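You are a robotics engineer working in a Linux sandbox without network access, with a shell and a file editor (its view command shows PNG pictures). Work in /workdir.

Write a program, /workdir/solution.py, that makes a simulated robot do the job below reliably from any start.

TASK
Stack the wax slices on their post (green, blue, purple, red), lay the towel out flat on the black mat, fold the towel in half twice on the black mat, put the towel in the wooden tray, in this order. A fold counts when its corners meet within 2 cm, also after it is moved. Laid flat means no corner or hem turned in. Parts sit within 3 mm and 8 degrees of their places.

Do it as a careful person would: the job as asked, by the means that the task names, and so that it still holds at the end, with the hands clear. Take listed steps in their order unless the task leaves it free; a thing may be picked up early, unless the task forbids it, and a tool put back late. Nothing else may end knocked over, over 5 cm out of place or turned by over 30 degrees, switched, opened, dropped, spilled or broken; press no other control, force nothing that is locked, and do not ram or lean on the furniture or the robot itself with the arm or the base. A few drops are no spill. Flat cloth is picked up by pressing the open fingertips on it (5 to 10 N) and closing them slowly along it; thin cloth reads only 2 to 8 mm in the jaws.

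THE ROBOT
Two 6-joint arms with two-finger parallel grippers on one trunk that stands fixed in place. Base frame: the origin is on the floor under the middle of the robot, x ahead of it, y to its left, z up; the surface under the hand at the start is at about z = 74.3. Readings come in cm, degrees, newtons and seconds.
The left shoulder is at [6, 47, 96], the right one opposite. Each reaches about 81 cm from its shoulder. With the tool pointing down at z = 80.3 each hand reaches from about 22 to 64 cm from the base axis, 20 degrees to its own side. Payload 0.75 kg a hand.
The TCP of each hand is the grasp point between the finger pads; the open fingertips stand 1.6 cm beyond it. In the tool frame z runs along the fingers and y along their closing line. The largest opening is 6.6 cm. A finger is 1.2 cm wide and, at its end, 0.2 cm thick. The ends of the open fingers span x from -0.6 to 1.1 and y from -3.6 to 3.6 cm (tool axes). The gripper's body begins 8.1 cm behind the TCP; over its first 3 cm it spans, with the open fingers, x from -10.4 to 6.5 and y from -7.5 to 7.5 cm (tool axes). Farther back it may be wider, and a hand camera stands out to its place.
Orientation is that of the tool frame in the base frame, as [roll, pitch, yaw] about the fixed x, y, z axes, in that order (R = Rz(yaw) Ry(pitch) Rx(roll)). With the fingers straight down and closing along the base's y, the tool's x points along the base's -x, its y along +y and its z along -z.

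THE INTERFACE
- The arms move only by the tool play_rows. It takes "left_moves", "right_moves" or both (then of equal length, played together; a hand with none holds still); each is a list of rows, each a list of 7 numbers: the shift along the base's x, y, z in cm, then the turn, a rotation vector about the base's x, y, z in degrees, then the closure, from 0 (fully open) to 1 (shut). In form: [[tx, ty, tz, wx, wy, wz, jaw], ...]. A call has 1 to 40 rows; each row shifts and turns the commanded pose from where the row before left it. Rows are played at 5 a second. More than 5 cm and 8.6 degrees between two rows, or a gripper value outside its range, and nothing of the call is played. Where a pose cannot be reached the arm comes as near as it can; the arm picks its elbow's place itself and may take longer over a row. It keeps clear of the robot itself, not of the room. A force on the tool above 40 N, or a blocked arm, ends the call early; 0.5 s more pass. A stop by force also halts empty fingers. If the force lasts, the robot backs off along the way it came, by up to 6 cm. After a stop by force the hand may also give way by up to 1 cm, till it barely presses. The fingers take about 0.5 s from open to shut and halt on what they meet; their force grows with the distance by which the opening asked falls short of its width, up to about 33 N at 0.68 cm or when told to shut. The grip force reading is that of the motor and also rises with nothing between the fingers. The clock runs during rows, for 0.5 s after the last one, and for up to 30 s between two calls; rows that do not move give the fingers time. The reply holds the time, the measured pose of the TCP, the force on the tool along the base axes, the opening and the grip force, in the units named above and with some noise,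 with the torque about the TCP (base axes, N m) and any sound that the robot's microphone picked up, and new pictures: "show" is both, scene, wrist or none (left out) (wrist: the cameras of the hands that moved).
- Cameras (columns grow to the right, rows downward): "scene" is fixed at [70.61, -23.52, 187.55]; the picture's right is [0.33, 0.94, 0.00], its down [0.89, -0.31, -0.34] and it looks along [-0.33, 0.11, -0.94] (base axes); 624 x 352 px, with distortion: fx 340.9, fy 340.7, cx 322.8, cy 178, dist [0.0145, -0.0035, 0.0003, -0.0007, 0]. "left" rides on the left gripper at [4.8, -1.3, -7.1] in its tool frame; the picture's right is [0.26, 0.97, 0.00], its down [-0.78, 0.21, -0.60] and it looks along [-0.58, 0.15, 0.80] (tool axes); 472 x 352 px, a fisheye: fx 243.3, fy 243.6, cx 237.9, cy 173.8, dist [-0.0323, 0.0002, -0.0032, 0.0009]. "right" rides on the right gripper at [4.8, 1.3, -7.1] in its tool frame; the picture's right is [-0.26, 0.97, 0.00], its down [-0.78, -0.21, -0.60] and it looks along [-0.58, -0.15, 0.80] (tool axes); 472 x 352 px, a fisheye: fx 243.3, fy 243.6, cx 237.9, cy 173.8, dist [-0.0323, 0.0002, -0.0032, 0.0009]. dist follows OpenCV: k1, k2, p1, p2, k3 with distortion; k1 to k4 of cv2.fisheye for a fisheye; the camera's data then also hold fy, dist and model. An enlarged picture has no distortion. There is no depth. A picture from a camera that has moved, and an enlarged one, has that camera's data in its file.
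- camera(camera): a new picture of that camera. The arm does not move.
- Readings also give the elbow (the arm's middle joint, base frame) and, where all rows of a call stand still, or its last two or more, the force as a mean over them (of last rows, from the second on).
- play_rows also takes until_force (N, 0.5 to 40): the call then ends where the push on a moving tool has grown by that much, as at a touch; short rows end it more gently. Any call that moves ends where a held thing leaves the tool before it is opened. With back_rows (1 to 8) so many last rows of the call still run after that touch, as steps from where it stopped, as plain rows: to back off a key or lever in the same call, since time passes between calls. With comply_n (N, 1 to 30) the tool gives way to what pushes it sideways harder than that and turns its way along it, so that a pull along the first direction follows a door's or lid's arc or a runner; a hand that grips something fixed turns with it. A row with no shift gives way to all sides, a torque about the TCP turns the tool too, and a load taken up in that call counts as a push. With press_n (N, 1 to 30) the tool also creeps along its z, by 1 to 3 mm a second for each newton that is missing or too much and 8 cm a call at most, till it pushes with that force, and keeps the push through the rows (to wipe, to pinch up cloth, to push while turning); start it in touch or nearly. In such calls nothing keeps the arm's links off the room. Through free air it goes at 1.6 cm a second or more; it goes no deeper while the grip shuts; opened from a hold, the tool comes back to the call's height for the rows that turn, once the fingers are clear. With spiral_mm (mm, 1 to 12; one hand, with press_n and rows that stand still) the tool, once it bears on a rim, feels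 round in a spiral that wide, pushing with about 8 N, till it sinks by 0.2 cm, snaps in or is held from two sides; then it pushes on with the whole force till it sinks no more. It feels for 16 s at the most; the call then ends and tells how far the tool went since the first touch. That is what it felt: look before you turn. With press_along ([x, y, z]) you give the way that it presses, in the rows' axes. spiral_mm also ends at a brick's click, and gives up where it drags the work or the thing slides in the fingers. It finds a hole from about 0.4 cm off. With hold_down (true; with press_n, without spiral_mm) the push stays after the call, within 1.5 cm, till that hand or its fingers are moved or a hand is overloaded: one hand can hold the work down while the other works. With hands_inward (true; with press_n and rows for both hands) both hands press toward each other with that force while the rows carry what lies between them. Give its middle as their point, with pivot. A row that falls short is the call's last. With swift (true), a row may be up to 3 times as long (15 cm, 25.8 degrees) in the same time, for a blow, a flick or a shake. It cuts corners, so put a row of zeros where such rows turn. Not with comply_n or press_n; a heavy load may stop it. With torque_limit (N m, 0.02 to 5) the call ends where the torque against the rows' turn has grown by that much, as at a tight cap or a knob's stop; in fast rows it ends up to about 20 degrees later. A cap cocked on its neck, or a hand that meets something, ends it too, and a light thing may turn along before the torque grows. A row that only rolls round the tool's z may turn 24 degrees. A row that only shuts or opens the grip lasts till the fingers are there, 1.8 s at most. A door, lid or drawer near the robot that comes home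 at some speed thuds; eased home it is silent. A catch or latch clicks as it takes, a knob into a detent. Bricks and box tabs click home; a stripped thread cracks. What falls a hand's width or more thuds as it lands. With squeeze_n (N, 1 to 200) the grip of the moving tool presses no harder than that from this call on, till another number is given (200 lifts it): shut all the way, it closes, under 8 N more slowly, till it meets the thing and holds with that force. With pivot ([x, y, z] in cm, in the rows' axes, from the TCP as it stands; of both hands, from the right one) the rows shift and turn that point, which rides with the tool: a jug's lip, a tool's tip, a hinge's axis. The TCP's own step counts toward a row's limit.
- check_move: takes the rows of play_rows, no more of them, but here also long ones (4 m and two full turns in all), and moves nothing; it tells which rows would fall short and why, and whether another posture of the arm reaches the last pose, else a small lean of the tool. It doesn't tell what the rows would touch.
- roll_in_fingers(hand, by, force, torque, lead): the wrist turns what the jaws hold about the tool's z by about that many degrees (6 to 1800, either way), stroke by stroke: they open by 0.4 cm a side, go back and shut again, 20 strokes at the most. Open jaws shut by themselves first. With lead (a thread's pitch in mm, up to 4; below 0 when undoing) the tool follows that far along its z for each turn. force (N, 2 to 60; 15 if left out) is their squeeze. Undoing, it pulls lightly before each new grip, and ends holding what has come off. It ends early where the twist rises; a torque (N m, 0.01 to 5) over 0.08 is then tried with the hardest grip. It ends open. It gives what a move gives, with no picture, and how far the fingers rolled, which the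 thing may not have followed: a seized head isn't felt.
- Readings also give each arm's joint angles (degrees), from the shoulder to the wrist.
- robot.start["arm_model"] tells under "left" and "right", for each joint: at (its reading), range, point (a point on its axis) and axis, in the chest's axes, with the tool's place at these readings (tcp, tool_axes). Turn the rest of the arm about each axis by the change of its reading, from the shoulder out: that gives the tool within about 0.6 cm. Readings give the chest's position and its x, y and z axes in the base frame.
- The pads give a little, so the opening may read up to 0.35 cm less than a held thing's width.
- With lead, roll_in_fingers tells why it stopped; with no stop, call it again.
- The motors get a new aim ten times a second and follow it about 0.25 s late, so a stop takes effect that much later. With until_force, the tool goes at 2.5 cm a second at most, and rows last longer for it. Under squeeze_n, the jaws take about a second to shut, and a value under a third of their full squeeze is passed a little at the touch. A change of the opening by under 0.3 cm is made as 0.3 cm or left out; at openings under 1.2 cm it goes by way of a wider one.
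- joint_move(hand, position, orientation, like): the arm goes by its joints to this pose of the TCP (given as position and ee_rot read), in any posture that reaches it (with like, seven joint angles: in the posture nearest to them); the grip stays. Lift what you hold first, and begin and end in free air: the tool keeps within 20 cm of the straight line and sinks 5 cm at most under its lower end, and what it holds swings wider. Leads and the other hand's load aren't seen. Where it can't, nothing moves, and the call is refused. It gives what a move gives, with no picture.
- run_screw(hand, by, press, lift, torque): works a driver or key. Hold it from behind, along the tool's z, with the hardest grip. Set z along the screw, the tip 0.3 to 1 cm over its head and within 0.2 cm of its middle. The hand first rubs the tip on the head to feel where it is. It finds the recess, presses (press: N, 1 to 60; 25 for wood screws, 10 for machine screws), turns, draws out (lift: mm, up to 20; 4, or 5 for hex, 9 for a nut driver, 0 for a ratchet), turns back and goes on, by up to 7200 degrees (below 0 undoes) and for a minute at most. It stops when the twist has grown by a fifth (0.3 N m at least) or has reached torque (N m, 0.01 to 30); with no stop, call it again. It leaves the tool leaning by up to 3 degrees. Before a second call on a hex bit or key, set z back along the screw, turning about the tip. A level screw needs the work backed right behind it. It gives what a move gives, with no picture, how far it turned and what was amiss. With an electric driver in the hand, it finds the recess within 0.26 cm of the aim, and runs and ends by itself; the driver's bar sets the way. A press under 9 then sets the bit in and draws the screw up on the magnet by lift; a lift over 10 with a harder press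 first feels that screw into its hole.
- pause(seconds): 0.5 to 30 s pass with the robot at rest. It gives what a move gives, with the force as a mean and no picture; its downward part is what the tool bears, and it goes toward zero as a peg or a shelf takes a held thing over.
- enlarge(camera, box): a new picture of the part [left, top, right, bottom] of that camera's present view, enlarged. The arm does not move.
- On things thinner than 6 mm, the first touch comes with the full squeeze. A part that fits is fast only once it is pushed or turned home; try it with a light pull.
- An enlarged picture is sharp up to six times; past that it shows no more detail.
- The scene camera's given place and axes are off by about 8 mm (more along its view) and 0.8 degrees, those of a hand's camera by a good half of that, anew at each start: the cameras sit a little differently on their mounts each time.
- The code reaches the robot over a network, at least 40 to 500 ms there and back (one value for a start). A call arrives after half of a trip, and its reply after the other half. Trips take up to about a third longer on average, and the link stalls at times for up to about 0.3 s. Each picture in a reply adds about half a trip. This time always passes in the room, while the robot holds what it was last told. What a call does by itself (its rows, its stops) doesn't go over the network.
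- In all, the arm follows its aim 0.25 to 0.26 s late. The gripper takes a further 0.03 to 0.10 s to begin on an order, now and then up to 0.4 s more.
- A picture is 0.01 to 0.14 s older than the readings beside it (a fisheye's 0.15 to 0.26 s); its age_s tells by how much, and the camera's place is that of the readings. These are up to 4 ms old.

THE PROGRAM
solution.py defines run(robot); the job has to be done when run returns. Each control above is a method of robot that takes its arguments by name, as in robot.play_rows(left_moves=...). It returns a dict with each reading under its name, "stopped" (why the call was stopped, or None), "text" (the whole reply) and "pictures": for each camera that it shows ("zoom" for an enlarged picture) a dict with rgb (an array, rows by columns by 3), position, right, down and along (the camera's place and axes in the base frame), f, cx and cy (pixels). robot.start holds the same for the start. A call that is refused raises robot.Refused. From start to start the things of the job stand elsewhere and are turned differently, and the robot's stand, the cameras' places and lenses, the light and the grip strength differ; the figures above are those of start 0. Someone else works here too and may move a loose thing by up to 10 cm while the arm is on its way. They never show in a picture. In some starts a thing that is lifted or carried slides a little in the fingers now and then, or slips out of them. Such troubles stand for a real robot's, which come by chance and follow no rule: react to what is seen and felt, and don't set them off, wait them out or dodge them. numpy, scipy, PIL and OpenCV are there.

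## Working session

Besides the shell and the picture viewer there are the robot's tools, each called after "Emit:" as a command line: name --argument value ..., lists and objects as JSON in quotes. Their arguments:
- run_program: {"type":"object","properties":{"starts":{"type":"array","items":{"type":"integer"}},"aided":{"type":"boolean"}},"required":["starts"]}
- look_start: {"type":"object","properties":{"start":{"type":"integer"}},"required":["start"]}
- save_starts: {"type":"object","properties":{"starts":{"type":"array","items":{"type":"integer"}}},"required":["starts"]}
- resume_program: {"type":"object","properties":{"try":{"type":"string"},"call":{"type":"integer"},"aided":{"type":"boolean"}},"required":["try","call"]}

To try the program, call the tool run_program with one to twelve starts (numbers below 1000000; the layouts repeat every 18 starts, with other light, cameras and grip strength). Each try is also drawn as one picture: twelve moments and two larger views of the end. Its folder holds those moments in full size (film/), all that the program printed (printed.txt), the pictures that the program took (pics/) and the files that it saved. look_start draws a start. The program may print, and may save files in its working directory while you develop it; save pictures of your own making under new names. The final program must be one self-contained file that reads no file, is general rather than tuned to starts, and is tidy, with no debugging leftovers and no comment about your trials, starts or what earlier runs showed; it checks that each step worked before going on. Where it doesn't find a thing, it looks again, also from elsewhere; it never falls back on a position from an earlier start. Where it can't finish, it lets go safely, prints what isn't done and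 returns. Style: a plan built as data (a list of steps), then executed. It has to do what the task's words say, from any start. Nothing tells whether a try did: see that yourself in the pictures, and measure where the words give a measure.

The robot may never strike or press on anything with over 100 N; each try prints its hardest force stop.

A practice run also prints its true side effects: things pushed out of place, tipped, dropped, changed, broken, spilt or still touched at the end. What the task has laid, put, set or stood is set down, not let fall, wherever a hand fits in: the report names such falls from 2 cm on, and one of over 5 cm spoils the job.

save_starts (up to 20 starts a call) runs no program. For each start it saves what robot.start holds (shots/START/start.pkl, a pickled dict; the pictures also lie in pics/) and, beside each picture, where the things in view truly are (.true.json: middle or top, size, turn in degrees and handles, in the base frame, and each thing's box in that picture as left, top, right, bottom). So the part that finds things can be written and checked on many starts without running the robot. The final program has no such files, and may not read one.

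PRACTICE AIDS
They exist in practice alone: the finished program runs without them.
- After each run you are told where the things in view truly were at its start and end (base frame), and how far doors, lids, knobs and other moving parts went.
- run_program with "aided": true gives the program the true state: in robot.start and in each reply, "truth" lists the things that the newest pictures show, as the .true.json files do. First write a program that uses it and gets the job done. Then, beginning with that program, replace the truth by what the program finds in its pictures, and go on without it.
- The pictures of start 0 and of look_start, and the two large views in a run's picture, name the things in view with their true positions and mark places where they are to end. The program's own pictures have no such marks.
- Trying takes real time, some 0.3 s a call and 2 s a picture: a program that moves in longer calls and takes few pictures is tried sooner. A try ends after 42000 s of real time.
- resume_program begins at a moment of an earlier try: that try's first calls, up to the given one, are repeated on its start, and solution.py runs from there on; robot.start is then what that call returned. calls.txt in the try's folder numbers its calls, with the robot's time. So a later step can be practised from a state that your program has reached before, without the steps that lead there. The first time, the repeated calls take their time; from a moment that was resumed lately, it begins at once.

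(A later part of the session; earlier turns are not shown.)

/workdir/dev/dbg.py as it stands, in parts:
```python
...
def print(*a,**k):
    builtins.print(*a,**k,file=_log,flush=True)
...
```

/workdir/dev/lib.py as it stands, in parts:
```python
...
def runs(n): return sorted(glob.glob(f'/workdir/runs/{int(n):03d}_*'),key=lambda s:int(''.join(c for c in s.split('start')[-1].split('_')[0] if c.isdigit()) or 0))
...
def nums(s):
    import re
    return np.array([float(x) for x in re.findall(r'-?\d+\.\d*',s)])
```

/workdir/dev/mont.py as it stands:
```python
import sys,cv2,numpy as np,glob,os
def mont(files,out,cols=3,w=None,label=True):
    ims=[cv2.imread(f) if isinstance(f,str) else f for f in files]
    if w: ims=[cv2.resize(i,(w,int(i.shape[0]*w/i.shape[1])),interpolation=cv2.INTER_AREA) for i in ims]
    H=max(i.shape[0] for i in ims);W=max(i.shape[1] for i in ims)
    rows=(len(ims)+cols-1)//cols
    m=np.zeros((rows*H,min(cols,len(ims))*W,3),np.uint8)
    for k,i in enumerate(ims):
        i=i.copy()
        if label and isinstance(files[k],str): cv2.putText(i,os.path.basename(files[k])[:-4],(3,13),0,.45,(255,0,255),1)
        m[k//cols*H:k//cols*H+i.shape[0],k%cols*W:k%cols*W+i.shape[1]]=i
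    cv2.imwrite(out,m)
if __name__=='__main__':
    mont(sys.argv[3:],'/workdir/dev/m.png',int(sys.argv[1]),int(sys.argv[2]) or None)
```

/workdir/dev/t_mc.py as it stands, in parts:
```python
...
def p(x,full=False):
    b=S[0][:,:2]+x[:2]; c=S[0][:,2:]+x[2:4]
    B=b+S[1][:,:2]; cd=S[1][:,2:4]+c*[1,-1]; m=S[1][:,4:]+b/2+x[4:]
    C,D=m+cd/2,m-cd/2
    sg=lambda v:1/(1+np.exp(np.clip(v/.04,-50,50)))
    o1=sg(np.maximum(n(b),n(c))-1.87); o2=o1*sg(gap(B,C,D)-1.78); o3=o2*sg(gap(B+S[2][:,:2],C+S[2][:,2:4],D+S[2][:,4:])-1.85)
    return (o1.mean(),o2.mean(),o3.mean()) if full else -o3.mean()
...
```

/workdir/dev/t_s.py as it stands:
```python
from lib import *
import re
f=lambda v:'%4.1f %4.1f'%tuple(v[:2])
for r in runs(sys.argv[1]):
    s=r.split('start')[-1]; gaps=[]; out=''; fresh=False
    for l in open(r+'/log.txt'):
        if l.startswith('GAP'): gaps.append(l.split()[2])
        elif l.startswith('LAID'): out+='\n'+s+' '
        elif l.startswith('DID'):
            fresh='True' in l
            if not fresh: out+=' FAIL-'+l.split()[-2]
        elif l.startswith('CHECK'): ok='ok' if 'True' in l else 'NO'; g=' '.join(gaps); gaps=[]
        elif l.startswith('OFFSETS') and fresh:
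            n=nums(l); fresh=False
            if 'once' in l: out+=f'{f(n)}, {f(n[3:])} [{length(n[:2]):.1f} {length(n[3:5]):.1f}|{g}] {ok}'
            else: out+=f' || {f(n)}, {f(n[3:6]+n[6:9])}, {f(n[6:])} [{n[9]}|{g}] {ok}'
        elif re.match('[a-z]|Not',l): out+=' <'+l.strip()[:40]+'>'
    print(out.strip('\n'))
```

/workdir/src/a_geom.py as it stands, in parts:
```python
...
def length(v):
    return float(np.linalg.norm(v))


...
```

```bash
cd /workdir/runs; for s in 11 29 12 16; do echo == $s; grep -E "^(BUNCH|GAP|OFFSETS|TARGET|STEP fold|DRAG|DID fold)" 021_start$s/log.txt | grep -v "OFFSETS.*xxx" | cut -c1-170 | awk -v s=$s 'BEGIN{n=0} {a[n++]=$0} END{for(i=0;i<n;i++){ if(a[i]~/GAP right 0.0[36]/||a[i]~/GAP left 4.57/||a[i]~/GAP left 1.83/||a[i]~/GAP left 1.9 /||a[i]~/GAP left 1.09/){for(j=i-6;j<=i+2;j++)print a[j]; print "--"}}}'; done; grep -h -B14 "DID fold the towel again False" 021_start{4,16,22,29,34}/log.txt | grep -E "^(HOLD|CORRECT|DID)" | cut -c1-100
```

```text
== 11
STEP fold the towel again
DRAG 19
BUNCH left [40.08  1.35] [ 0.66 -0.75] [[40.56, 0.33], [40.11, 1.45]]
TARGET [47.38  1.66] [47.37  1.59]
DID fold the towel again True
BUNCH left [40.15  1.35] [ 0.65 -0.76] [[41.03, 2.3], [40.12, 1.34], [40.57, 0.52], [41.35, 2.01]]
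GAP left 1.83 [[40.56, 0.33], [40.11, 1.45]]
OFFSETS fold_the_towel_again B-A [ 0.4 -1.1  0.7] C-D [ 0.6  1.8 -0.9] D-A [ 0.4 -0.9  1.9] max 2.1
STEP fold the towel once
--
TARGET [39.11 16.35] [38.79 16.11]
TARGET [ 38.76 -19.65] [ 39.07 -19.27]
DID fold the towel once True
BUNCH left [39.41 16.04] [ 0.71 -0.71] [[39.47, 16.17], [40.15, 15.87]]
BUNCH right [ 39.81 -19.59] [0.71 0.71] [[39.87, -19.65], [39.85, -19.65]]
GAP left 0.75 [[38.79, 16.11]]
GAP right 0.03 [[39.07, -19.27]]
OFFSETS fold_the_towel_once B-A [ 0.6 -0.2  0.9] C-D [0.4 1.8 1.2] D-A [  0.2 -36.    0.3] max 36.0
STEP fold the towel again
--
== 29
TARGET [39.46 16.33] [39.76 15.83]
TARGET [ 39.68 -19.76] [ 39.17 -19.39]
DID fold the towel once True
BUNCH left [40.34 15.84] [ 0.71 -0.71] [[39.96, 15.72], [40.33, 16.05]]
BUNCH right [ 40.07 -19.7 ] [0.71 0.71] [[39.92, -19.64], [39.97, -19.68]]
GAP left 0.5 [[39.76, 15.83]]
GAP right 0.06 [[39.17, -19.39]]
OFFSETS fold_the_towel_once B-A [-0.4 -0.2  1.3] C-D [0.2 2.  1.5] D-A [ -0.5 -35.9   0.1] max 35.9
STEP fold the towel again
--
== 12
STEP fold the towel once
TARGET [31.05 18.71] None
TARGET [ 30.95 -17.97] [ 31.26 -17.41]
DID fold the towel once True
BUNCH left [29.52 18.15] [ 0.74 -0.67] [[29.45, 18.2], [33.98, 18.74]]
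BUNCH right [ 31.9  -17.68] [0.67 0.74] [[31.82, -17.63], [31.2, -15.97]]
GAP left 4.57 [[31.65, 18.71]]
GAP right 1.77 [[31.26, -17.41]]
OFFSETS fold_the_towel_once B-A [-1.7 -0.1  0. ] C-D [-0.6  1.6  0.9] D-A [  0.5 -36.1   0. ] max 36.1
--
== 16
STEP fold the towel once
TARGET [29.29  4.94] [28.43  4.09]
TARGET [ 29.53 -31.19] None
DID fold the towel once True
BUNCH left [27.56  4.52] [ 0.75 -0.67] [[27.55, 4.74]]
BUNCH right [ 29.64 -30.43] [0.67 0.75] [[31.17, -31.42], [29.5, -30.54]]
GAP left 1.09 [[28.43, 4.09]]
GAP right 1.89 [[30.13, -31.19]]
OFFSETS fold_the_towel_once B-A [-1.8  0.2  0.2] C-D [-1.6  0.8  0.4] D-A [  2.2 -35.8   0. ] max 36.2
--
OFFSETS fold_the_towel_once B-A [-1.8  0.2  0.2] C-D [-1.6  0.8  0.4] D-A [  2.2 -35.8   0. ] max 36.2
STEP fold the towel again
DRAG 0
TARGET [35.02  4.23] [35.03  4.  ]
DID fold the towel again True
BUNCH left [26.95  4.99] [ 0.72 -0.7 ] [[26.79, 5.41], [28.33, 4.27]]
GAP left 1.9 [[27.55, 4.74], [28.43, 4.09]]
OFFSETS fold_the_towel_again B-A [-2.   0.1  0. ] C-D [-1.4  1.1 -0.9] D-A [-1.2 -0.3  1.9] max 2.7
OFFSETS fold_the_towel_once B-A [-2.   0.1  0. ] C-D [-1.4  1.1 -0.9] D-A [-1.2 -0.3  1.9] max 2.7
--
CORRECT right [ 43.74 -18.76] [ 43.76 -19.09]
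HOLD 0 right [-0.28  2.48] [-0.04  1.  ] 0.28
DID fold the towel again False
CORRECT right [ 43.56 -19.41] [ 43.57 -19.71]
HOLD 0 right [-0.11  2.64] [-0.02  1.  ] 0.25
DID fold the towel again False
CORRECT right [ 37.62 -32.05] [ 37.62 -32.06]
HOLD 0 right [0.04 2.8 ] [-0.01  1.  ] 0.27
DID fold the towel again False
CORRECT right [ 37.94 -32.67] [ 37.94 -32.67]
HOLD 0 right [-0.14  2.74] [-0.01  1.  ] 0.36
DID fold the towel again False
CORRECT right [ 44.   -19.42] [ 44.  -19.5]
HOLD 0 right [-0.26  2.58] [-0.02  1.  ] 0.29
DID fold the towel again False
CORRECT right [ 44.65 -19.84] [ 44.66 -19.92]
HOLD 0 right [-0.23  2.53] [-0.03  1.  ] 0.28
DID fold the towel again False
CORRECT right [ 47.52 -18.65] [ 47.52 -18.67]
HOLD 0 right [-0.12  2.54] [0.01 1.  ] 0.63
DID fold the towel again False
CORRECT right [ 48.01 -17.53] [ 48.01 -17.56]
HOLD 0 right [0.09 2.77] [-0.  1.] 0.8
DID fold the towel again False
CORRECT right [ 46.72 -19.56] [ 46.72 -19.61]
HOLD 0 right [-0.31  2.65] [-0.  1.] 0.59
DID fold the towel again False
CORRECT right [ 36.78 -32.07] [ 36.78 -32.11]
HOLD 0 right [0.01 2.78] [-0.01  1.  ] 0.32
DID fold the towel again False
CORRECT right [ 36.6  -32.45] [ 36.6  -32.45]
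HOLD 0 right [-0.1   2.71] [-0.  1.] 0.34
DID fold the towel again False
```

```bash
cd /workdir/dev; cat > t_mv.py <<'E'
from lib import *
import re,ast
M=[];K={0:[],1:[]}
for b in sys.argv[1:]:
  for r in runs(b):
    s=r.split('start')[-1]; infold=False; fresh=False
    for l in open(r+'/log.txt'):
        if l.startswith('ABCD'): o=[int(x) for x in l.split()[1:]]
        if l.startswith('LAID'): laid=np.reshape(nums(l)[:12],(4,3))
        m=re.match(r'  #\d+ view \d+ \w+ (\[\[.*?\]\])',l)
        if m: now=np.array(ast.literal_eval(m[1]))
        if l.startswith('STEP'): infold='once' in l; T=[]; TT=[]; BB=[]; fresh=False
        elif infold and l.startswith('TARGET'): T.append(nums(l)); TT.append(now[o])
        elif infold and l.startswith('BUNCH'): BB.append(nums(l))
        elif l.startswith('DID'): fresh='True' in l
        elif infold and l.startswith('OFFSETS') and fresh and 'once' in l:
            n=nums(l); fresh=False; infold=False; c=now[o]
            M.append(np.r_[(c-laid)[0,:2],(c-laid)[3,:2],(TT[0]-laid)[0,:2],(TT[0]-laid)[3,:2]])
            for i in (0,1):
                if len(T[i])==4: K[i].append(np.r_[T[i][2:]-T[i][:2],n[3*i:3*i+2],T[i][:2]-laid[3*i,:2],int(s)])
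M=np.array(M); print(M.mean(0),M.std(0)); print(M[np.abs(M).max(1)>.45])
for i in K:
    k=np.array(K[i]); print(i,'seen-target',k[:,:2].mean(0),k[:,:2].std(0),'scene err',k[:,4:6].mean(0),k[:,4:6].std(0))
    for j in (0,1):
        c=np.polyfit(k[:,j],k[:,2+j],1); print('  slope',c,'sd',k[:,2+j].std().round(2),(k[:,2+j]-np.polyval(c,k[:,j])).std().round(2))
E
python3 t_mv.py 021; python3 t_mv.py 020; sed -i 's/^txt=.*/txt="".join(subprocess.run(["python3","t_s.py",b],capture_output=True,text=True).stdout for b in sys.argv[1:])/; s/^F1,F2,F3=map.*/F1,F2,F3=map(np.array,(F1[-52:],F2,F3))/; s/-1.87); o2/-1.83); o2/; s/-1.78); o3/-1.75); o3/; s/-1.85)$/-1.78)/' t_mc.py; python3 t_mc.py 020 021
```

```text
[ 0.43  0.05  0.69 -0.15  0.49  0.05  0.72 -0.14] [0.45 0.17 0.44 0.13 0.34 0.14 0.43 0.13]
[[ 0.9  0.2  0.6 -0.3  0.9  0.2  0.6 -0.3]
 [ 0.6  0.   0.5  0.   0.6  0.   0.5  0. ]
 [ 0.9  0.1  0.9 -0.1  0.9  0.1  1.2  0.1]
 [ 0.3  0.1  0.5 -0.2  0.3  0.1  0.5 -0.2]
 [ 0.   0.   1.1 -0.2  0.  -0.1  1.1 -0.2]
 [-0.7 -0.4  0.7  0.1  0.6  0.   0.7  0.1]
 [ 0.9  0.3  0.   0.   0.8  0.2  0.   0. ]
 [ 0.5 -0.1  0.9 -0.2  0.8 -0.1  0.9 -0.2]
 [ 0.5 -0.2  1.2 -0.3  0.5 -0.2  1.2 -0.3]
 [ 0.2  0.   0.6 -0.2  0.2  0.   0.6 -0.2]
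 [ 0.6  0.1  0.2 -0.1  0.6  0.1  0.2 -0.1]
 [ 0.5  0.1  0.   0.   0.5  0.1  0.   0. ]
 [ 1.1  0.1  0.6 -0.2  1.1  0.   0.6 -0.2]
 [ 0.7  0.1  0.4 -0.1  0.8  0.2  0.4 -0.1]
 [ 0.3  0.1  0.6 -0.2  0.3  0.1  0.6 -0.2]
 [ 0.5  0.   1.3 -0.1  0.5  0.   1.3 -0.1]
 [ 0.1  0.   0.2  0.   0.5 -0.1  0.2  0. ]
 [ 0.7  0.2  0.8 -0.1  0.7  0.1  0.8 -0.1]
 [ 0.1 -0.2  0.9 -0.2  0.1 -0.2  0.9 -0.2]
 [ 0.2  0.1  0.7 -0.3  0.2  0.1  0.7 -0.3]
 [ 0.7  0.2  0.6 -0.3  0.7  0.2  0.6 -0.3]
 [ 0.6  0.3  0.  -0.4  0.6  0.3  0.5 -0.1]
 [-0.1  0.   0.7  0.  -0.1  0.   0.7  0. ]
 [ 0.4  0.1  1.5 -0.2  0.4  0.1  1.5 -0.2]
 [ 0.3  0.3  1.   0.   0.4  0.2  1.   0. ]
 [-0.1 -0.3  1.4 -0.4  0.  -0.3  1.4 -0.4]
 [ 0.   0.   0.8  0.   0.   0.   0.8  0. ]
 [ 1.   0.1  0.9 -0.2  1.   0.1  0.9 -0.2]
 [ 0.8  0.   1.1 -0.4  0.8  0.   1.1 -0.4]
 [ 0.7 -0.2  1.  -0.4  0.7 -0.2  1.  -0.4]
 [ 0.5  0.1  0.9 -0.3  0.5  0.1  0.9 -0.3]
 [ 0.7  0.3  0.8 -0.1  0.7  0.3  0.8 -0.1]
 [ 0.3 -0.2  1.6  0.2  0.3 -0.2  1.6  0.2]
 [ 0.7  0.   1.4 -0.3  0.7  0.   1.4 -0.3]
 [ 1.5 -0.1  1.   0.   1.5 -0.1  1.   0. ]
 [ 1.1  0.1  0.5 -0.1  1.1  0.1  0.5 -0.1]
 [ 0.6  0.3  0.5 -0.2  0.6  0.3  0.5 -0.2]
 [ 1.   0.1  1.6 -0.2  1.   0.   1.6 -0.2]
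 [ 0.8 -0.1  0.7 -0.2  0.7 -0.1  0.8 -0.2]
 [-0.1  0.   1.  -0.2  0.   0.   1.  -0.2]
 [ 0.6  0.1  0.3 -0.2  0.6  0.1  0.3 -0.2]
 [ 0.5  0.2  0.3 -0.1  0.5  0.2  0.3 -0.1]
 [-1.3 -0.5  1.2 -0.3  0.   0.   1.2 -0.3]
 [ 0.3  0.2  0.5 -0.1  0.3  0.2  0.5 -0.1]
 [ 0.1  0.   0.6 -0.3  0.1  0.   0.6 -0.2]
 [ 0.3  0.1  1.  -0.2  0.3  0.1  1.  -0.2]]
0 seen-target [ 0.26 -0.61] [0.49 0.33] scene err [0.25 0.07] [0.18 0.37]
  slope [ 0.19 -0.2 ] sd 0.77 0.76
  slope [0.4  0.16] sd 0.58 0.57
1 seen-target [0.45 0.37] [0.66 0.3 ] scene err [ 0.28 -0.26] [0.38 0.38]
  slope [-0.08 -0.21] sd 0.8 0.8
  slope [0.27 1.39] sd 0.52 0.51
[ 0.66  0.11  0.63 -0.1   0.66  0.09  0.63 -0.1 ] [0.44 0.14 0.41 0.17 0.43 0.14 0.41 0.17]
[[ 0.8  0.2  0.2  0.   0.8  0.2  0.2  0. ]
 [ 0.5  0.2  0.8 -0.4  0.6  0.2  0.8 -0.3]
 [ 0.1  0.   0.9 -0.4  0.1  0.   0.9 -0.4]
 [ 1.1  0.   0.7 -0.2  1.1  0.   0.7 -0.2]
 [ 0.5  0.   0.   0.   0.5  0.   0.   0. ]
 [ 0.9  0.1  0.6 -0.3  0.9  0.1  0.6 -0.3]
 [ 0.7  0.3  0.5  0.   0.7  0.3  0.5  0. ]
 [ 0.6  0.   1.5 -0.2  0.6 -0.1  1.5 -0.2]
 [ 0.3  0.1  0.9  0.   0.3  0.1  0.9  0. ]
 [ 0.2  0.2  1.5 -0.2  0.3  0.2  1.5 -0.2]
 [ 0.4  0.1  0.9 -0.2  0.4  0.   0.9 -0.2]
 [ 1.1  0.2  0.   0.   1.1  0.2  0.   0. ]
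 [ 0.7 -0.2  1.1 -0.3  0.7 -0.2  1.1 -0.3]
 [ 0.8  0.1  0.5 -0.2  0.8  0.1  0.5 -0.2]
 [ 0.5 -0.2  1.2 -0.1  0.5 -0.2  1.2 -0.1]
 [ 1.1  0.2  0.4  0.   0.9  0.3  0.4  0. ]
 [ 0.6  0.4  0.1  0.2  0.7  0.3  0.1  0.2]
 [ 0.8  0.1  0.3  0.   0.8  0.1  0.3  0. ]
 [ 1.2  0.   0.9 -0.4  1.1  0.   0.9 -0.4]
 [ 0.9  0.1  0.6 -0.2  0.9  0.1  0.6 -0.2]
 [ 0.5  0.1  0.9  0.1  0.6  0.1  0.9  0.1]
 [ 0.6  0.2  0.3  0.1  0.6  0.1  0.1  0.1]
 [ 0.   0.   0.8 -0.1  0.   0.   0.8 -0.1]
 [ 0.   0.   0.6 -0.1  0.   0.   0.6 -0.1]
 [ 1.2  0.3  0.   0.   1.2  0.3  0.   0. ]
 [ 0.2  0.   1.3  0.   0.2  0.   1.3  0. ]
 [ 0.6  0.2  1.  -0.4  0.6  0.2  1.  -0.4]
 [ 2.1  0.3  1.  -0.1  2.1  0.3  1.  -0.1]
 [ 0.6  0.   0.5 -0.1  0.6  0.   0.6  0. ]
 [ 0.5  0.2  0.7 -0.3  0.5  0.2  0.7 -0.3]
 [ 1.4  0.   0.1  0.2  1.4  0.   0.1  0.2]
 [ 0.3  0.1  1.1 -0.4  0.3  0.   1.1 -0.4]
 [ 0.2  0.2  0.6 -0.2  0.2  0.2  0.5 -0.2]
 [ 0.  -0.1  0.4  0.1  0.  -0.1  0.5  0.1]
 [ 0.9  0.4  0.5  0.   0.9  0.4  0.5  0. ]
 [ 1.2  0.1  0.3  0.2  1.2  0.1  0.3  0.2]
 [ 0.8  0.2  0.3  0.   0.9  0.2  0.3  0. ]]
0 seen-target [ 0.5 -0.7] [0.41 0.31] scene err [0.34 0.5 ] [0.57 0.33]
  slope [ 0.49 -0.31] sd 0.82 0.79
  slope [ 0.16 -0.01] sd 0.45 0.44
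1 seen-target [0.58 0.3 ] [0.49 0.21] scene err [0.14 0.1 ] [0.28 0.34]
  slope [ 0.66 -1.01] sd 1.33 1.29
  slope [1.33 1.34] sd 1.53 1.51
52 [-0.05  0.   -0.15  1.4 ] [0.67 0.44 0.67 0.44]
61 [ 0.2  -0.2   0.3   2.3   0.35  0.05] [0.15 0.59 0.44 0.59 0.44 0.59]
16 [-0.05  0.1   0.    0.3  -0.45 -0.2 ] [0.22 0.07 0.15 0.3  0.3  0.22]
(np.float64(0.6683976423800647), np.float64(0.3453688742029185), np.float64(0.1813017342292659))
[-0.13  0.06 -0.18 -0.06 -0.03 -0.2 ] (np.float64(0.6697209686784279), np.float64(0.3618624907390203), np.float64(0.19157960685905895))
```

```bash
cd /workdir/dev; cat > t_gp.py <<'E'
from lib import *
import re,ast
rows=[]
for b in sys.argv[1:]:
  for r in runs(b):
    s=r.split('/')[-1]; fresh=False
    for l in open(r+'/log.txt'):
        if l.startswith('STEP'): B=G=None
        elif l.startswith('BUNCH'): B=ast.literal_eval(l[l.index('[['):])
        elif l.startswith('GAP'): G=float(l.split()[2])
        elif l.startswith('DID'): fresh='True' in l
        elif l.startswith('OFFSETS') and fresh:
            fresh=False
            if 'once' not in l and G is not None:
                n=nums(l); P=np.array([[0,0],n[:2],n[3:5]+n[6:8],n[6:8]]); t=max(length(p-q) for p in P for q in P)
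                U=[]
                for p in B:
                    if all(length(np.subtract(p,q))>.25 for q in U): U.append(p)
                own=max(length(np.subtract(p,q)) for p in U for q in U)
                if G<2.3 or t<2: rows.append((len(U),G,own,t,'tray' in l,s))
for x in sorted(rows): print('%d meas %.2f own %.2f true %.2f %s %s'%x, '  <<<' if x[3]-x[1]>.2 else '')
E
python3 t_gp.py 019 020 021
```

```text
1 meas 1.30 own 0.00 true 1.52 False 019_start14   <<<
1 meas 1.58 own 0.00 true 2.28 False 019_start14   <<<
2 meas 0.52 own 0.53 true 0.61 False 021_start17 
2 meas 0.58 own 0.47 true 0.61 True 020_start68 
2 meas 0.62 own 0.61 true 0.67 False 020_start63 
2 meas 0.66 own 0.61 true 1.24 False 020_start71   <<<
2 meas 0.75 own 0.74 true 1.24 True 019_start19   <<<
2 meas 0.76 own 0.76 true 0.92 False 021_start4 
2 meas 0.85 own 0.85 true 0.89 True 019_start18 
2 meas 0.88 own 0.77 true 0.82 False 020_start66 
2 meas 0.94 own 0.94 true 0.85 True 019_start16 
2 meas 1.03 own 1.03 true 1.55 True 019_start18   <<<
2 meas 1.05 own 1.02 true 1.00 False 019_start15 
2 meas 1.23 own 1.23 true 1.22 True 020_start65 
2 meas 1.44 own 1.45 true 1.36 False 019_start21 
2 meas 1.46 own 1.47 true 1.53 False 019_start15 
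2 meas 1.53 own 1.53 true 1.49 False 020_start66 
2 meas 1.55 own 0.66 true 1.33 False 019_start21 
2 meas 1.56 own 1.11 true 1.12 False 019_start19 
2 meas 1.57 own 0.99 true 1.43 False 021_start17 
2 meas 1.64 own 1.64 true 1.97 True 019_start14   <<<
2 meas 1.64 own 1.64 true 1.61 True 019_start21 
2 meas 1.69 own 1.69 true 1.53 False 021_start34 
2 meas 1.72 own 1.50 true 1.91 False 021_start29 
2 meas 1.78 own 1.79 true 1.75 True 020_start69 
2 meas 1.90 own 1.92 true 2.72 False 021_start16   <<<
2 meas 2.05 own 1.47 true 1.49 False 020_start61 
3 meas 0.74 own 0.74 true 0.86 False 021_start12 
3 meas 0.87 own 0.87 true 0.81 False 021_start5 
3 meas 0.95 own 0.89 true 1.03 False 020_start55 
3 meas 0.97 own 0.97 true 0.98 False 021_start22 
3 meas 0.98 own 0.98 true 1.00 False 021_start2 
3 meas 1.01 own 1.01 true 0.92 False 019_start16 
3 meas 1.05 own 1.06 true 1.46 False 021_start29   <<<
3 meas 1.06 own 1.06 true 0.98 True 020_start63 
3 meas 1.07 own 1.07 true 1.08 False 020_start65 
3 meas 1.12 own 1.12 true 1.06 False 019_start13 
3 meas 1.12 own 1.13 true 0.94 True 020_start57 
3 meas 1.13 own 1.14 true 1.20 False 021_start11 
3 meas 1.14 own 1.14 true 1.10 True 020_start71 
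3 meas 1.17 own 1.17 true 1.17 False 021_start34 
3 meas 1.20 own 1.17 true 1.08 False 020_start54 
3 meas 1.21 own 1.21 true 1.30 False 021_start16 
3 meas 1.25 own 1.25 true 1.42 False 021_start16 
3 meas 1.27 own 1.28 true 1.13 False 021_start12 
3 meas 1.33 own 1.33 true 1.30 True 019_start13 
3 meas 1.35 own 1.35 true 1.27 True 019_start19 
3 meas 1.37 own 1.27 true 1.08 False 020_start61 
3 meas 1.37 own 1.36 true 1.20 True 020_start70 
3 meas 1.43 own 1.43 true 1.49 False 020_start54 
3 meas 1.44 own 1.44 true 1.58 True 020_start66 
3 meas 1.51 own 1.51 true 1.49 True 020_start54 
3 meas 1.52 own 1.22 true 1.30 False 019_start13 
3 meas 1.53 own 1.46 true 1.72 False 021_start1 
3 meas 1.54 own 1.53 true 1.60 True 019_start28 
3 meas 1.59 own 1.58 true 1.46 False 019_start28 
3 meas 1.68 own 1.62 true 1.55 True 020_start55 
3 meas 1.69 own 1.69 true 1.78 False 020_start70 
3 meas 1.75 own 1.76 true 1.63 False 021_start34 
3 meas 1.78 own 1.45 true 1.39 False 019_start19 
3 meas 1.81 own 1.22 true 1.79 False 021_start19 
3 meas 1.83 own 1.83 true 1.80 True 019_start21 
3 meas 1.84 own 1.85 true 1.93 False 019_start29 
3 meas 1.85 own 1.33 true 1.25 False 020_start69 
3 meas 1.85 own 1.86 true 1.78 False 021_start4 
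3 meas 1.86 own 1.85 true 1.81 True 019_start15 
3 meas 1.92 own 1.69 true 1.73 False 020_start68 
3 meas 1.92 own 1.92 true 2.18 True 019_start28   <<<
3 meas 1.93 own 1.88 true 1.80 True 020_start61 
3 meas 1.93 own 1.93 true 1.87 False 019_start20 
3 meas 1.95 own 1.95 true 2.01 True 020_start66 
3 meas 1.97 own 1.91 true 1.97 False 021_start2 
3 meas 2.03 own 2.03 true 2.06 False 021_start4 
3 meas 2.04 own 1.86 true 1.84 False 020_start68 
3 meas 2.08 own 1.72 true 1.60 False 020_start61 
3 meas 2.09 own 2.10 true 2.11 False 019_start17 
3 meas 2.14 own 2.14 true 2.01 True 020_start54 
3 meas 2.27 own 2.12 true 2.01 False 020_start55 
3 meas 2.42 own 1.74 true 1.92 False 020_start58 
3 meas 2.99 own 1.91 true 1.90 False 019_start20 
4 meas 0.95 own 0.94 true 0.94 False 021_start4 
4 meas 1.12 own 1.13 true 1.22 True 020_start61 
4 meas 1.28 own 1.28 true 1.30 False 021_start5 
4 meas 1.34 own 1.34 true 1.30 False 020_start57 
4 meas 1.38 own 1.38 true 1.39 False 021_start1 
4 meas 1.42 own 1.42 true 1.27 False 019_start18 
4 meas 1.43 own 1.43 true 1.39 False 020_start61 
4 meas 1.62 own 1.61 true 1.65 False 021_start5 
4 meas 1.64 own 1.64 true 1.53 False 019_start28 
4 meas 1.65 own 1.65 true 1.77 False 021_start29 
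4 meas 1.69 own 1.69 true 1.58 False 021_start1 
4 meas 1.75 own 0.98 true 0.82 False 020_start68 
4 meas 1.75 own 1.75 true 1.58 False 019_start18 
4 meas 1.79 own 1.79 true 1.71 False 020_start66 
4 meas 1.83 own 1.84 true 2.09 False 021_start11   <<<
4 meas 1.85 own 1.84 true 1.56 False 020_start70 
4 meas 1.89 own 1.89 true 1.96 False 021_start5 
4 meas 1.95 own 1.94 true 1.90 False 019_start17 
4 meas 1.96 own 1.95 true 1.94 False 019_start12 
4 meas 2.05 own 2.04 true 1.99 False 019_start12 
4 meas 2.05 own 2.06 true 2.02 False 019_start15 
4 meas 2.16 own 2.16 true 2.13 True 020_start70 
4 meas 2.17 own 2.16 true 2.20 False 021_start19 
4 meas 2.19 own 2.19 true 2.18 False 019_start18 
```

```bash
cd /workdir; cat src/a_geom.py src/d_outline.py
```

```text
import copy
import itertools
import math
import re
from collections import namedtuple
from functools import partial

import cv2
import numpy as np
from scipy import ndimage
from scipy.optimize import least_squares
from scipy.spatial.transform import Rotation

UP = np.array([0.0, 0.0, 1.0])


# ---------------------------------------------------------------- geometry

def unit(v):
    v = np.asarray(v, float)
    return v / max(np.linalg.norm(v), 1e-9)


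def length(v):
    return float(np.linalg.norm(v))


def at_height(p, z):
    return np.array([p[0], p[1], z], float)


def heading(degrees):
    return np.array([math.cos(math.radians(degrees)), math.sin(math.radians(degrees))])


def bearing(v):
    return math.degrees(math.atan2(v[1], v[0]))


def wrap(degrees, period=360.0):
    return (degrees + period / 2) % period - period / 2


def turn(vector):
    """Rotation matrix of a rotation vector in degrees."""
    return Rotation.from_rotvec(np.asarray(vector, float), degrees=True).as_matrix()


def turn_vector(matrix):
    return Rotation.from_matrix(matrix).as_rotvec(degrees=True)


class View:
    """A picture with its camera; axes holds right, down and along as columns."""

    def __init__(self, picture):
        self.rgb = np.asarray(picture["rgb"], np.uint8)
        self.position = np.array(picture["position"], float)
        axes = np.column_stack([picture["right"], picture["down"], picture["along"]])
        self.axes = Rotation.from_matrix(axes).as_matrix()
        self.focal = np.array([picture["f"], picture.get("fy", picture["f"])], float)
        self.centre = np.array([picture["cx"], picture["cy"]], float)
        self.model = picture.get("model")
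        self.dist = np.array(picture.get("dist", []), float)

    def project(self, points):
        """Pixels of base-frame points."""
        p = (np.asarray(points, float) - self.position) @ self.axes
        if self.model == "fisheye":
            r = np.maximum(np.hypot(p[..., 0], p[..., 1]), 1e-9)
            t = np.arctan2(r, p[..., 2])
            bent = t * (1 + sum(k * t ** (2 * i + 2) for i, k in enumerate(self.dist)))
            xy = p[..., :2] * (bent / r)[..., None]
        else:
            xy = p[..., :2] / np.maximum(p[..., 2:], 1e-3)
            if self.dist.size:
                k1, k2, p1, p2, k3 = self.dist
                x, y = np.moveaxis(np.clip(xy, -1.6, 1.6), -1, 0)
                s = x * x + y * y
                gain = 1 + s * (k1 + s * (k2 + s * k3))
                xy = np.stack([x * gain + 2 * p1 * x * y + p2 * (s + 2 * x * x),
                               y * gain + p1 * (s + 2 * y * y) + 2 * p2 * x * y], -1)
        return xy * self.focal + self.centre

    def rays(self, pixels):
        """Unit directions in the base frame through pixels."""
        pixels = np.asarray(pixels, float)
        xy = ((pixels - self.centre) / self.focal).reshape(-1, 2)
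        if self.model == "fisheye":
            bent = np.maximum(np.hypot(*xy.T), 1e-9)
            t = bent.copy()
            for _ in range(8):
                t = bent / (1 + sum(k * t ** (2 * i + 2) for i, k in enumerate(self.dist)))
            d = np.column_stack([xy * (np.sin(t) / bent)[:, None], np.cos(t)])
        else:
            if self.dist.size:
                xy = cv2.undistortPoints(xy[:, None], np.eye(3), self.dist)[:, 0]
            d = np.column_stack([xy, np.ones(len(xy))])
            d /= np.linalg.norm(d, axis=1, keepdims=True)
        return (d @ self.axes.T).reshape(pixels.shape[:-1] + (3,))

    def on_level(self, pixels, z):
        """Where the rays through pixels meet the level plane at height z."""
        d = self.rays(pixels)
        return self.position + d * ((z - self.position[2]) / np.minimum(d[..., 2:], -1e-3))

    def moved(self, change):
        """The same picture with its camera shifted (cm) and turned (degrees) by change[:3], change[3:]."""
        view = copy.copy(self)
        view.position, view.axes = self.position + change[:3], turn(change[3:]) @ self.axes
        return view


def sample(image, pixels):
    """Image values at a two-dimensional array of pixels; zero outside the image."""
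    return cv2.remap(image, np.asarray(pixels, np.float32), None, cv2.INTER_LINEAR)


class TopView:
    """A picture redrawn on a level plane: rows run along the base's x, columns along its y."""

    def __init__(self, view, low, high, z, cell):
        self.low, self.z, self.cell = np.array(low[:2], float), z, cell
        x, y = np.meshgrid(np.arange(low[0], high[0], cell), np.arange(low[1], high[1], cell), indexing="ij")
        self.xy = np.stack([x, y], -1)
        self.pixels = view.project(np.stack([x, y, np.full_like(x, z)], -1))
        self.rgb = sample(view.rgb, self.pixels)
        self.seen = sample(np.ones(view.rgb.shape[:2], np.float32), self.pixels) > 0.99


class Rectangle:
    """A level rectangle; size[0] is measured along the bearing `yaw`."""

    def __init__(self, middle, size, yaw):
        self.middle, self.size, self.yaw = np.array(middle[:2], float), np.array(size, float), yaw
        self.axes = np.array([heading(yaw), heading(yaw + 90)])
        self.corners = self.point(np.array([[-1, -1], [1, -1], [1, 1], [-1, 1]]) * self.size / 2)

    def point(self, local):
        return self.middle + np.asarray(local, float) @ self.axes

    def local(self, points):
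        return (np.asarray(points, float)[..., :2] - self.middle) @ self.axes.T

    def outside(self, points):
        """How far points lie outside the rectangle; below zero inside."""
        return (np.abs(self.local(points)) - self.size / 2).max(-1)

    def border(self, z):
        """Points along the rectangle's sides at a height."""
        return np.array([at_height(a + part * (b - a), z) for a, b in zip(self.corners, np.roll(self.corners, 1, 0))
                         for part in np.arange(12) / 12])


def box_round(point, radius, height=0.0):
    """The corners of an upright box that stands on a point."""
    return [point + corner for corner in itertools.product((-radius, radius), (-radius, radius), (0, height))]


def circle_round(point, radius):
    return np.array([point + at_height(radius * heading(angle), 0) for angle in range(0, 360, 30)])


# ---------------------------------------------------------------- seeing the towel and the tray

TOWEL_LENGTH, TOWEL_WIDTH = 36.0, 28.0
CLOTH_TOP, HEAP_TOP, TUB_RIM = MAT_TOP + 0.4, MAT_TOP + 2.2, TABLE_TOP + 5
TRAY_FLOOR, TRAY_RIM, TRAY_SIZE = 74.5, 76.4, (25.2, 21.2)


def yellowness(rgb):
    """About 0.5 on the towel, 0.3 on wood and 0 on what is grey."""
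    red, green, blue = cv2.split(cv2.GaussianBlur(rgb.astype(np.float32), (0, 0), 0.8))
    return (np.minimum(red, green) - blue) / (np.maximum(red, green) + 4)


def largest_outline(top, mask, side=4.8):
    """The outline, as base x and y, of the largest patch of a top view's mask, or None."""
    mask = cv2.morphologyEx(np.uint8(mask), cv2.MORPH_OPEN, np.ones((3, 3), np.uint8))
    contours, _ = cv2.findContours(mask, cv2.RETR_EXTERNAL, cv2.CHAIN_APPROX_NONE)
    contour = max(contours, key=cv2.contourArea, default=None)
    if contour is None or cv2.contourArea(contour) * top.cell ** 2 < 15:
        return None
    return Outline(top.low + top.cell * contour[:, 0, ::-1], side)


def fit_line(points):
    """Middle, direction and scatter of points along a line."""
    middle = points.mean(0)
    _, spread, (along, _) = np.linalg.svd(points - middle, full_matrices=False)
    return middle, along * math.copysign(1, along @ (points[-1] - points[0])), spread[1] / len(points) ** 0.5


class Corner:
    """A tip of an outline; neatness is near 1 where it is sharp and square, with straight sides."""

    def __init__(self, sides):
        self.place = sides[0][0]
        lines = [fit_line(side[4:]) for side in sides]
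        self.edges = [along for _, along, _ in lines]
        self.inward = unit(sum(self.edges))
        self.angle = math.degrees(math.acos(np.clip(self.edges[0] @ self.edges[1], -1, 1)))
        self.neatness, self.square = 0.0, False
        if 50 < self.angle < 130:
            reach = np.linalg.solve(np.column_stack(self.edges) * [1, -1], lines[1][0] - lines[0][0])
            meeting = lines[0][0] + reach[0] * self.edges[0]
            blunt = np.linalg.norm(np.vstack(sides) - meeting, axis=1).min()
            self.neatness = math.exp(-((self.angle - 87) / 18) ** 2 - (blunt / 0.9) ** 2
                                     - (max(scatter for _, _, scatter in lines) / 0.22) ** 2)
            self.square = blunt < 0.9 and abs(self.angle - 88) < 22
            if blunt < 0.6:
                self.place = meeting


class Outline:
    """A closed outline on a level plane, with its tips and the smallest rectangle round it."""

    STEP = 0.15

    def __init__(self, points, side):
        points = ndimage.gaussian_filter1d(points, 1.0, axis=0, mode="wrap")
        run = np.r_[0, np.cumsum(np.linalg.norm(np.diff(points, axis=0), axis=1))]
        self.points = np.column_stack([np.interp(np.arange(0, run[-1], self.STEP), run, c) for c in points.T])
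        self.area = cv2.contourArea(np.float32(self.points))
        middle, size, yaw = cv2.minAreaRect(np.float32(self.points))
        self.box = Rectangle(middle, sorted(size)[::-1], wrap(yaw + 90 * (size[1] > size[0]), 180))
        ahead, behind = (np.roll(self.points, n, 0) - self.points for n in (-14, 14))
        bend = wrap(np.degrees(np.arctan2(*ahead.T) - np.arctan2(*-behind.T)))
        bend *= np.sign(bend.sum())
        tips = np.flatnonzero((bend > 30) & (bend == ndimage.maximum_filter1d(bend, 31, mode="wrap")))
        steps = np.arange(round(side / self.STEP))
        self.corners = [Corner([self.points.take(i + way * steps, 0, mode="wrap") for way in (-1, 1)]) for i in tips]

    def depth(self, point):
        """How far a point lies inside the outline."""
        return cv2.pointPolygonTest(np.float32(self.points), tuple(map(float, point)), True)

    def corner_like(self, tip, inward, within):
        """The place of the nearest corner to `tip` that points the same way, or None."""
        places = [c.place for c in self.corners if length(c.place - tip) < within and c.inward @ inward > 0.75]
        return min(places, key=lambda place: length(place - tip), default=None)

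    def edge_like(self, spot, inward, within):
        """Where a line through `spot` enters the outline, or None if that is not near the spot."""
        along, across = ((self.points - spot) @ [[inward[0], -inward[1]], [inward[1], inward[0]]]).T
        depths = along[(np.abs(across) < 0.6) & (np.abs(along) < within)]
        return spot + np.percentile(depths, 25) * inward if depths.size else None


def towel_in(view, low, high, z, cell=0.15, side=4.8):
    top = TopView(view, low, high, z, cell)
    return largest_outline(top, (sample(yellowness(view.rgb), top.pixels) > 0.385) & (top.rgb[..., 0] > 70), side)


def find_tray(view, area):
    """The rim of the tray whose middle is within a rectangle, or None; parts of it may be hidden."""
    cell = 0.3
    top = TopView(view, area.corners.min(0) - 18, area.corners.max(0) + 18, TRAY_RIM, cell)
    shade, light = sample(yellowness(view.rgb), top.pixels), brightness(top.rgb)
    wood = np.float32((shade > 0.22) & (light > 60) & ~ndimage.binary_dilation(shade > 0.385, iterations=2))
    table = np.float32((shade < 0.15) & (light > 0.75 * np.percentile(light, 90)))
    grid = np.stack(np.meshgrid(*[np.arange(-64, 65) * cell] * 2, indexing="ij"), -1)
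    best, tray = 0.1, None
    for size, yaw in itertools.product((TRAY_SIZE, TRAY_SIZE[::-1]), np.arange(-45, 45, 1.5)):
        away = Rectangle((0, 0), size, yaw).outside(grid)
        inner, outer = (np.float32(band / band.sum()) for band in ((-2 < away) & (away <= 0), (0 < away) & (away < 2)))
        score = (cv2.filter2D(wood - table, -1, inner) - cv2.filter2D(wood, -1, outer)) * (area.outside(top.xy) < 0)
        if score.max() > best:
            best, tray = score.max(), Rectangle(top.xy.reshape(-1, 2)[score.argmax()], size, yaw)
    return tray
```

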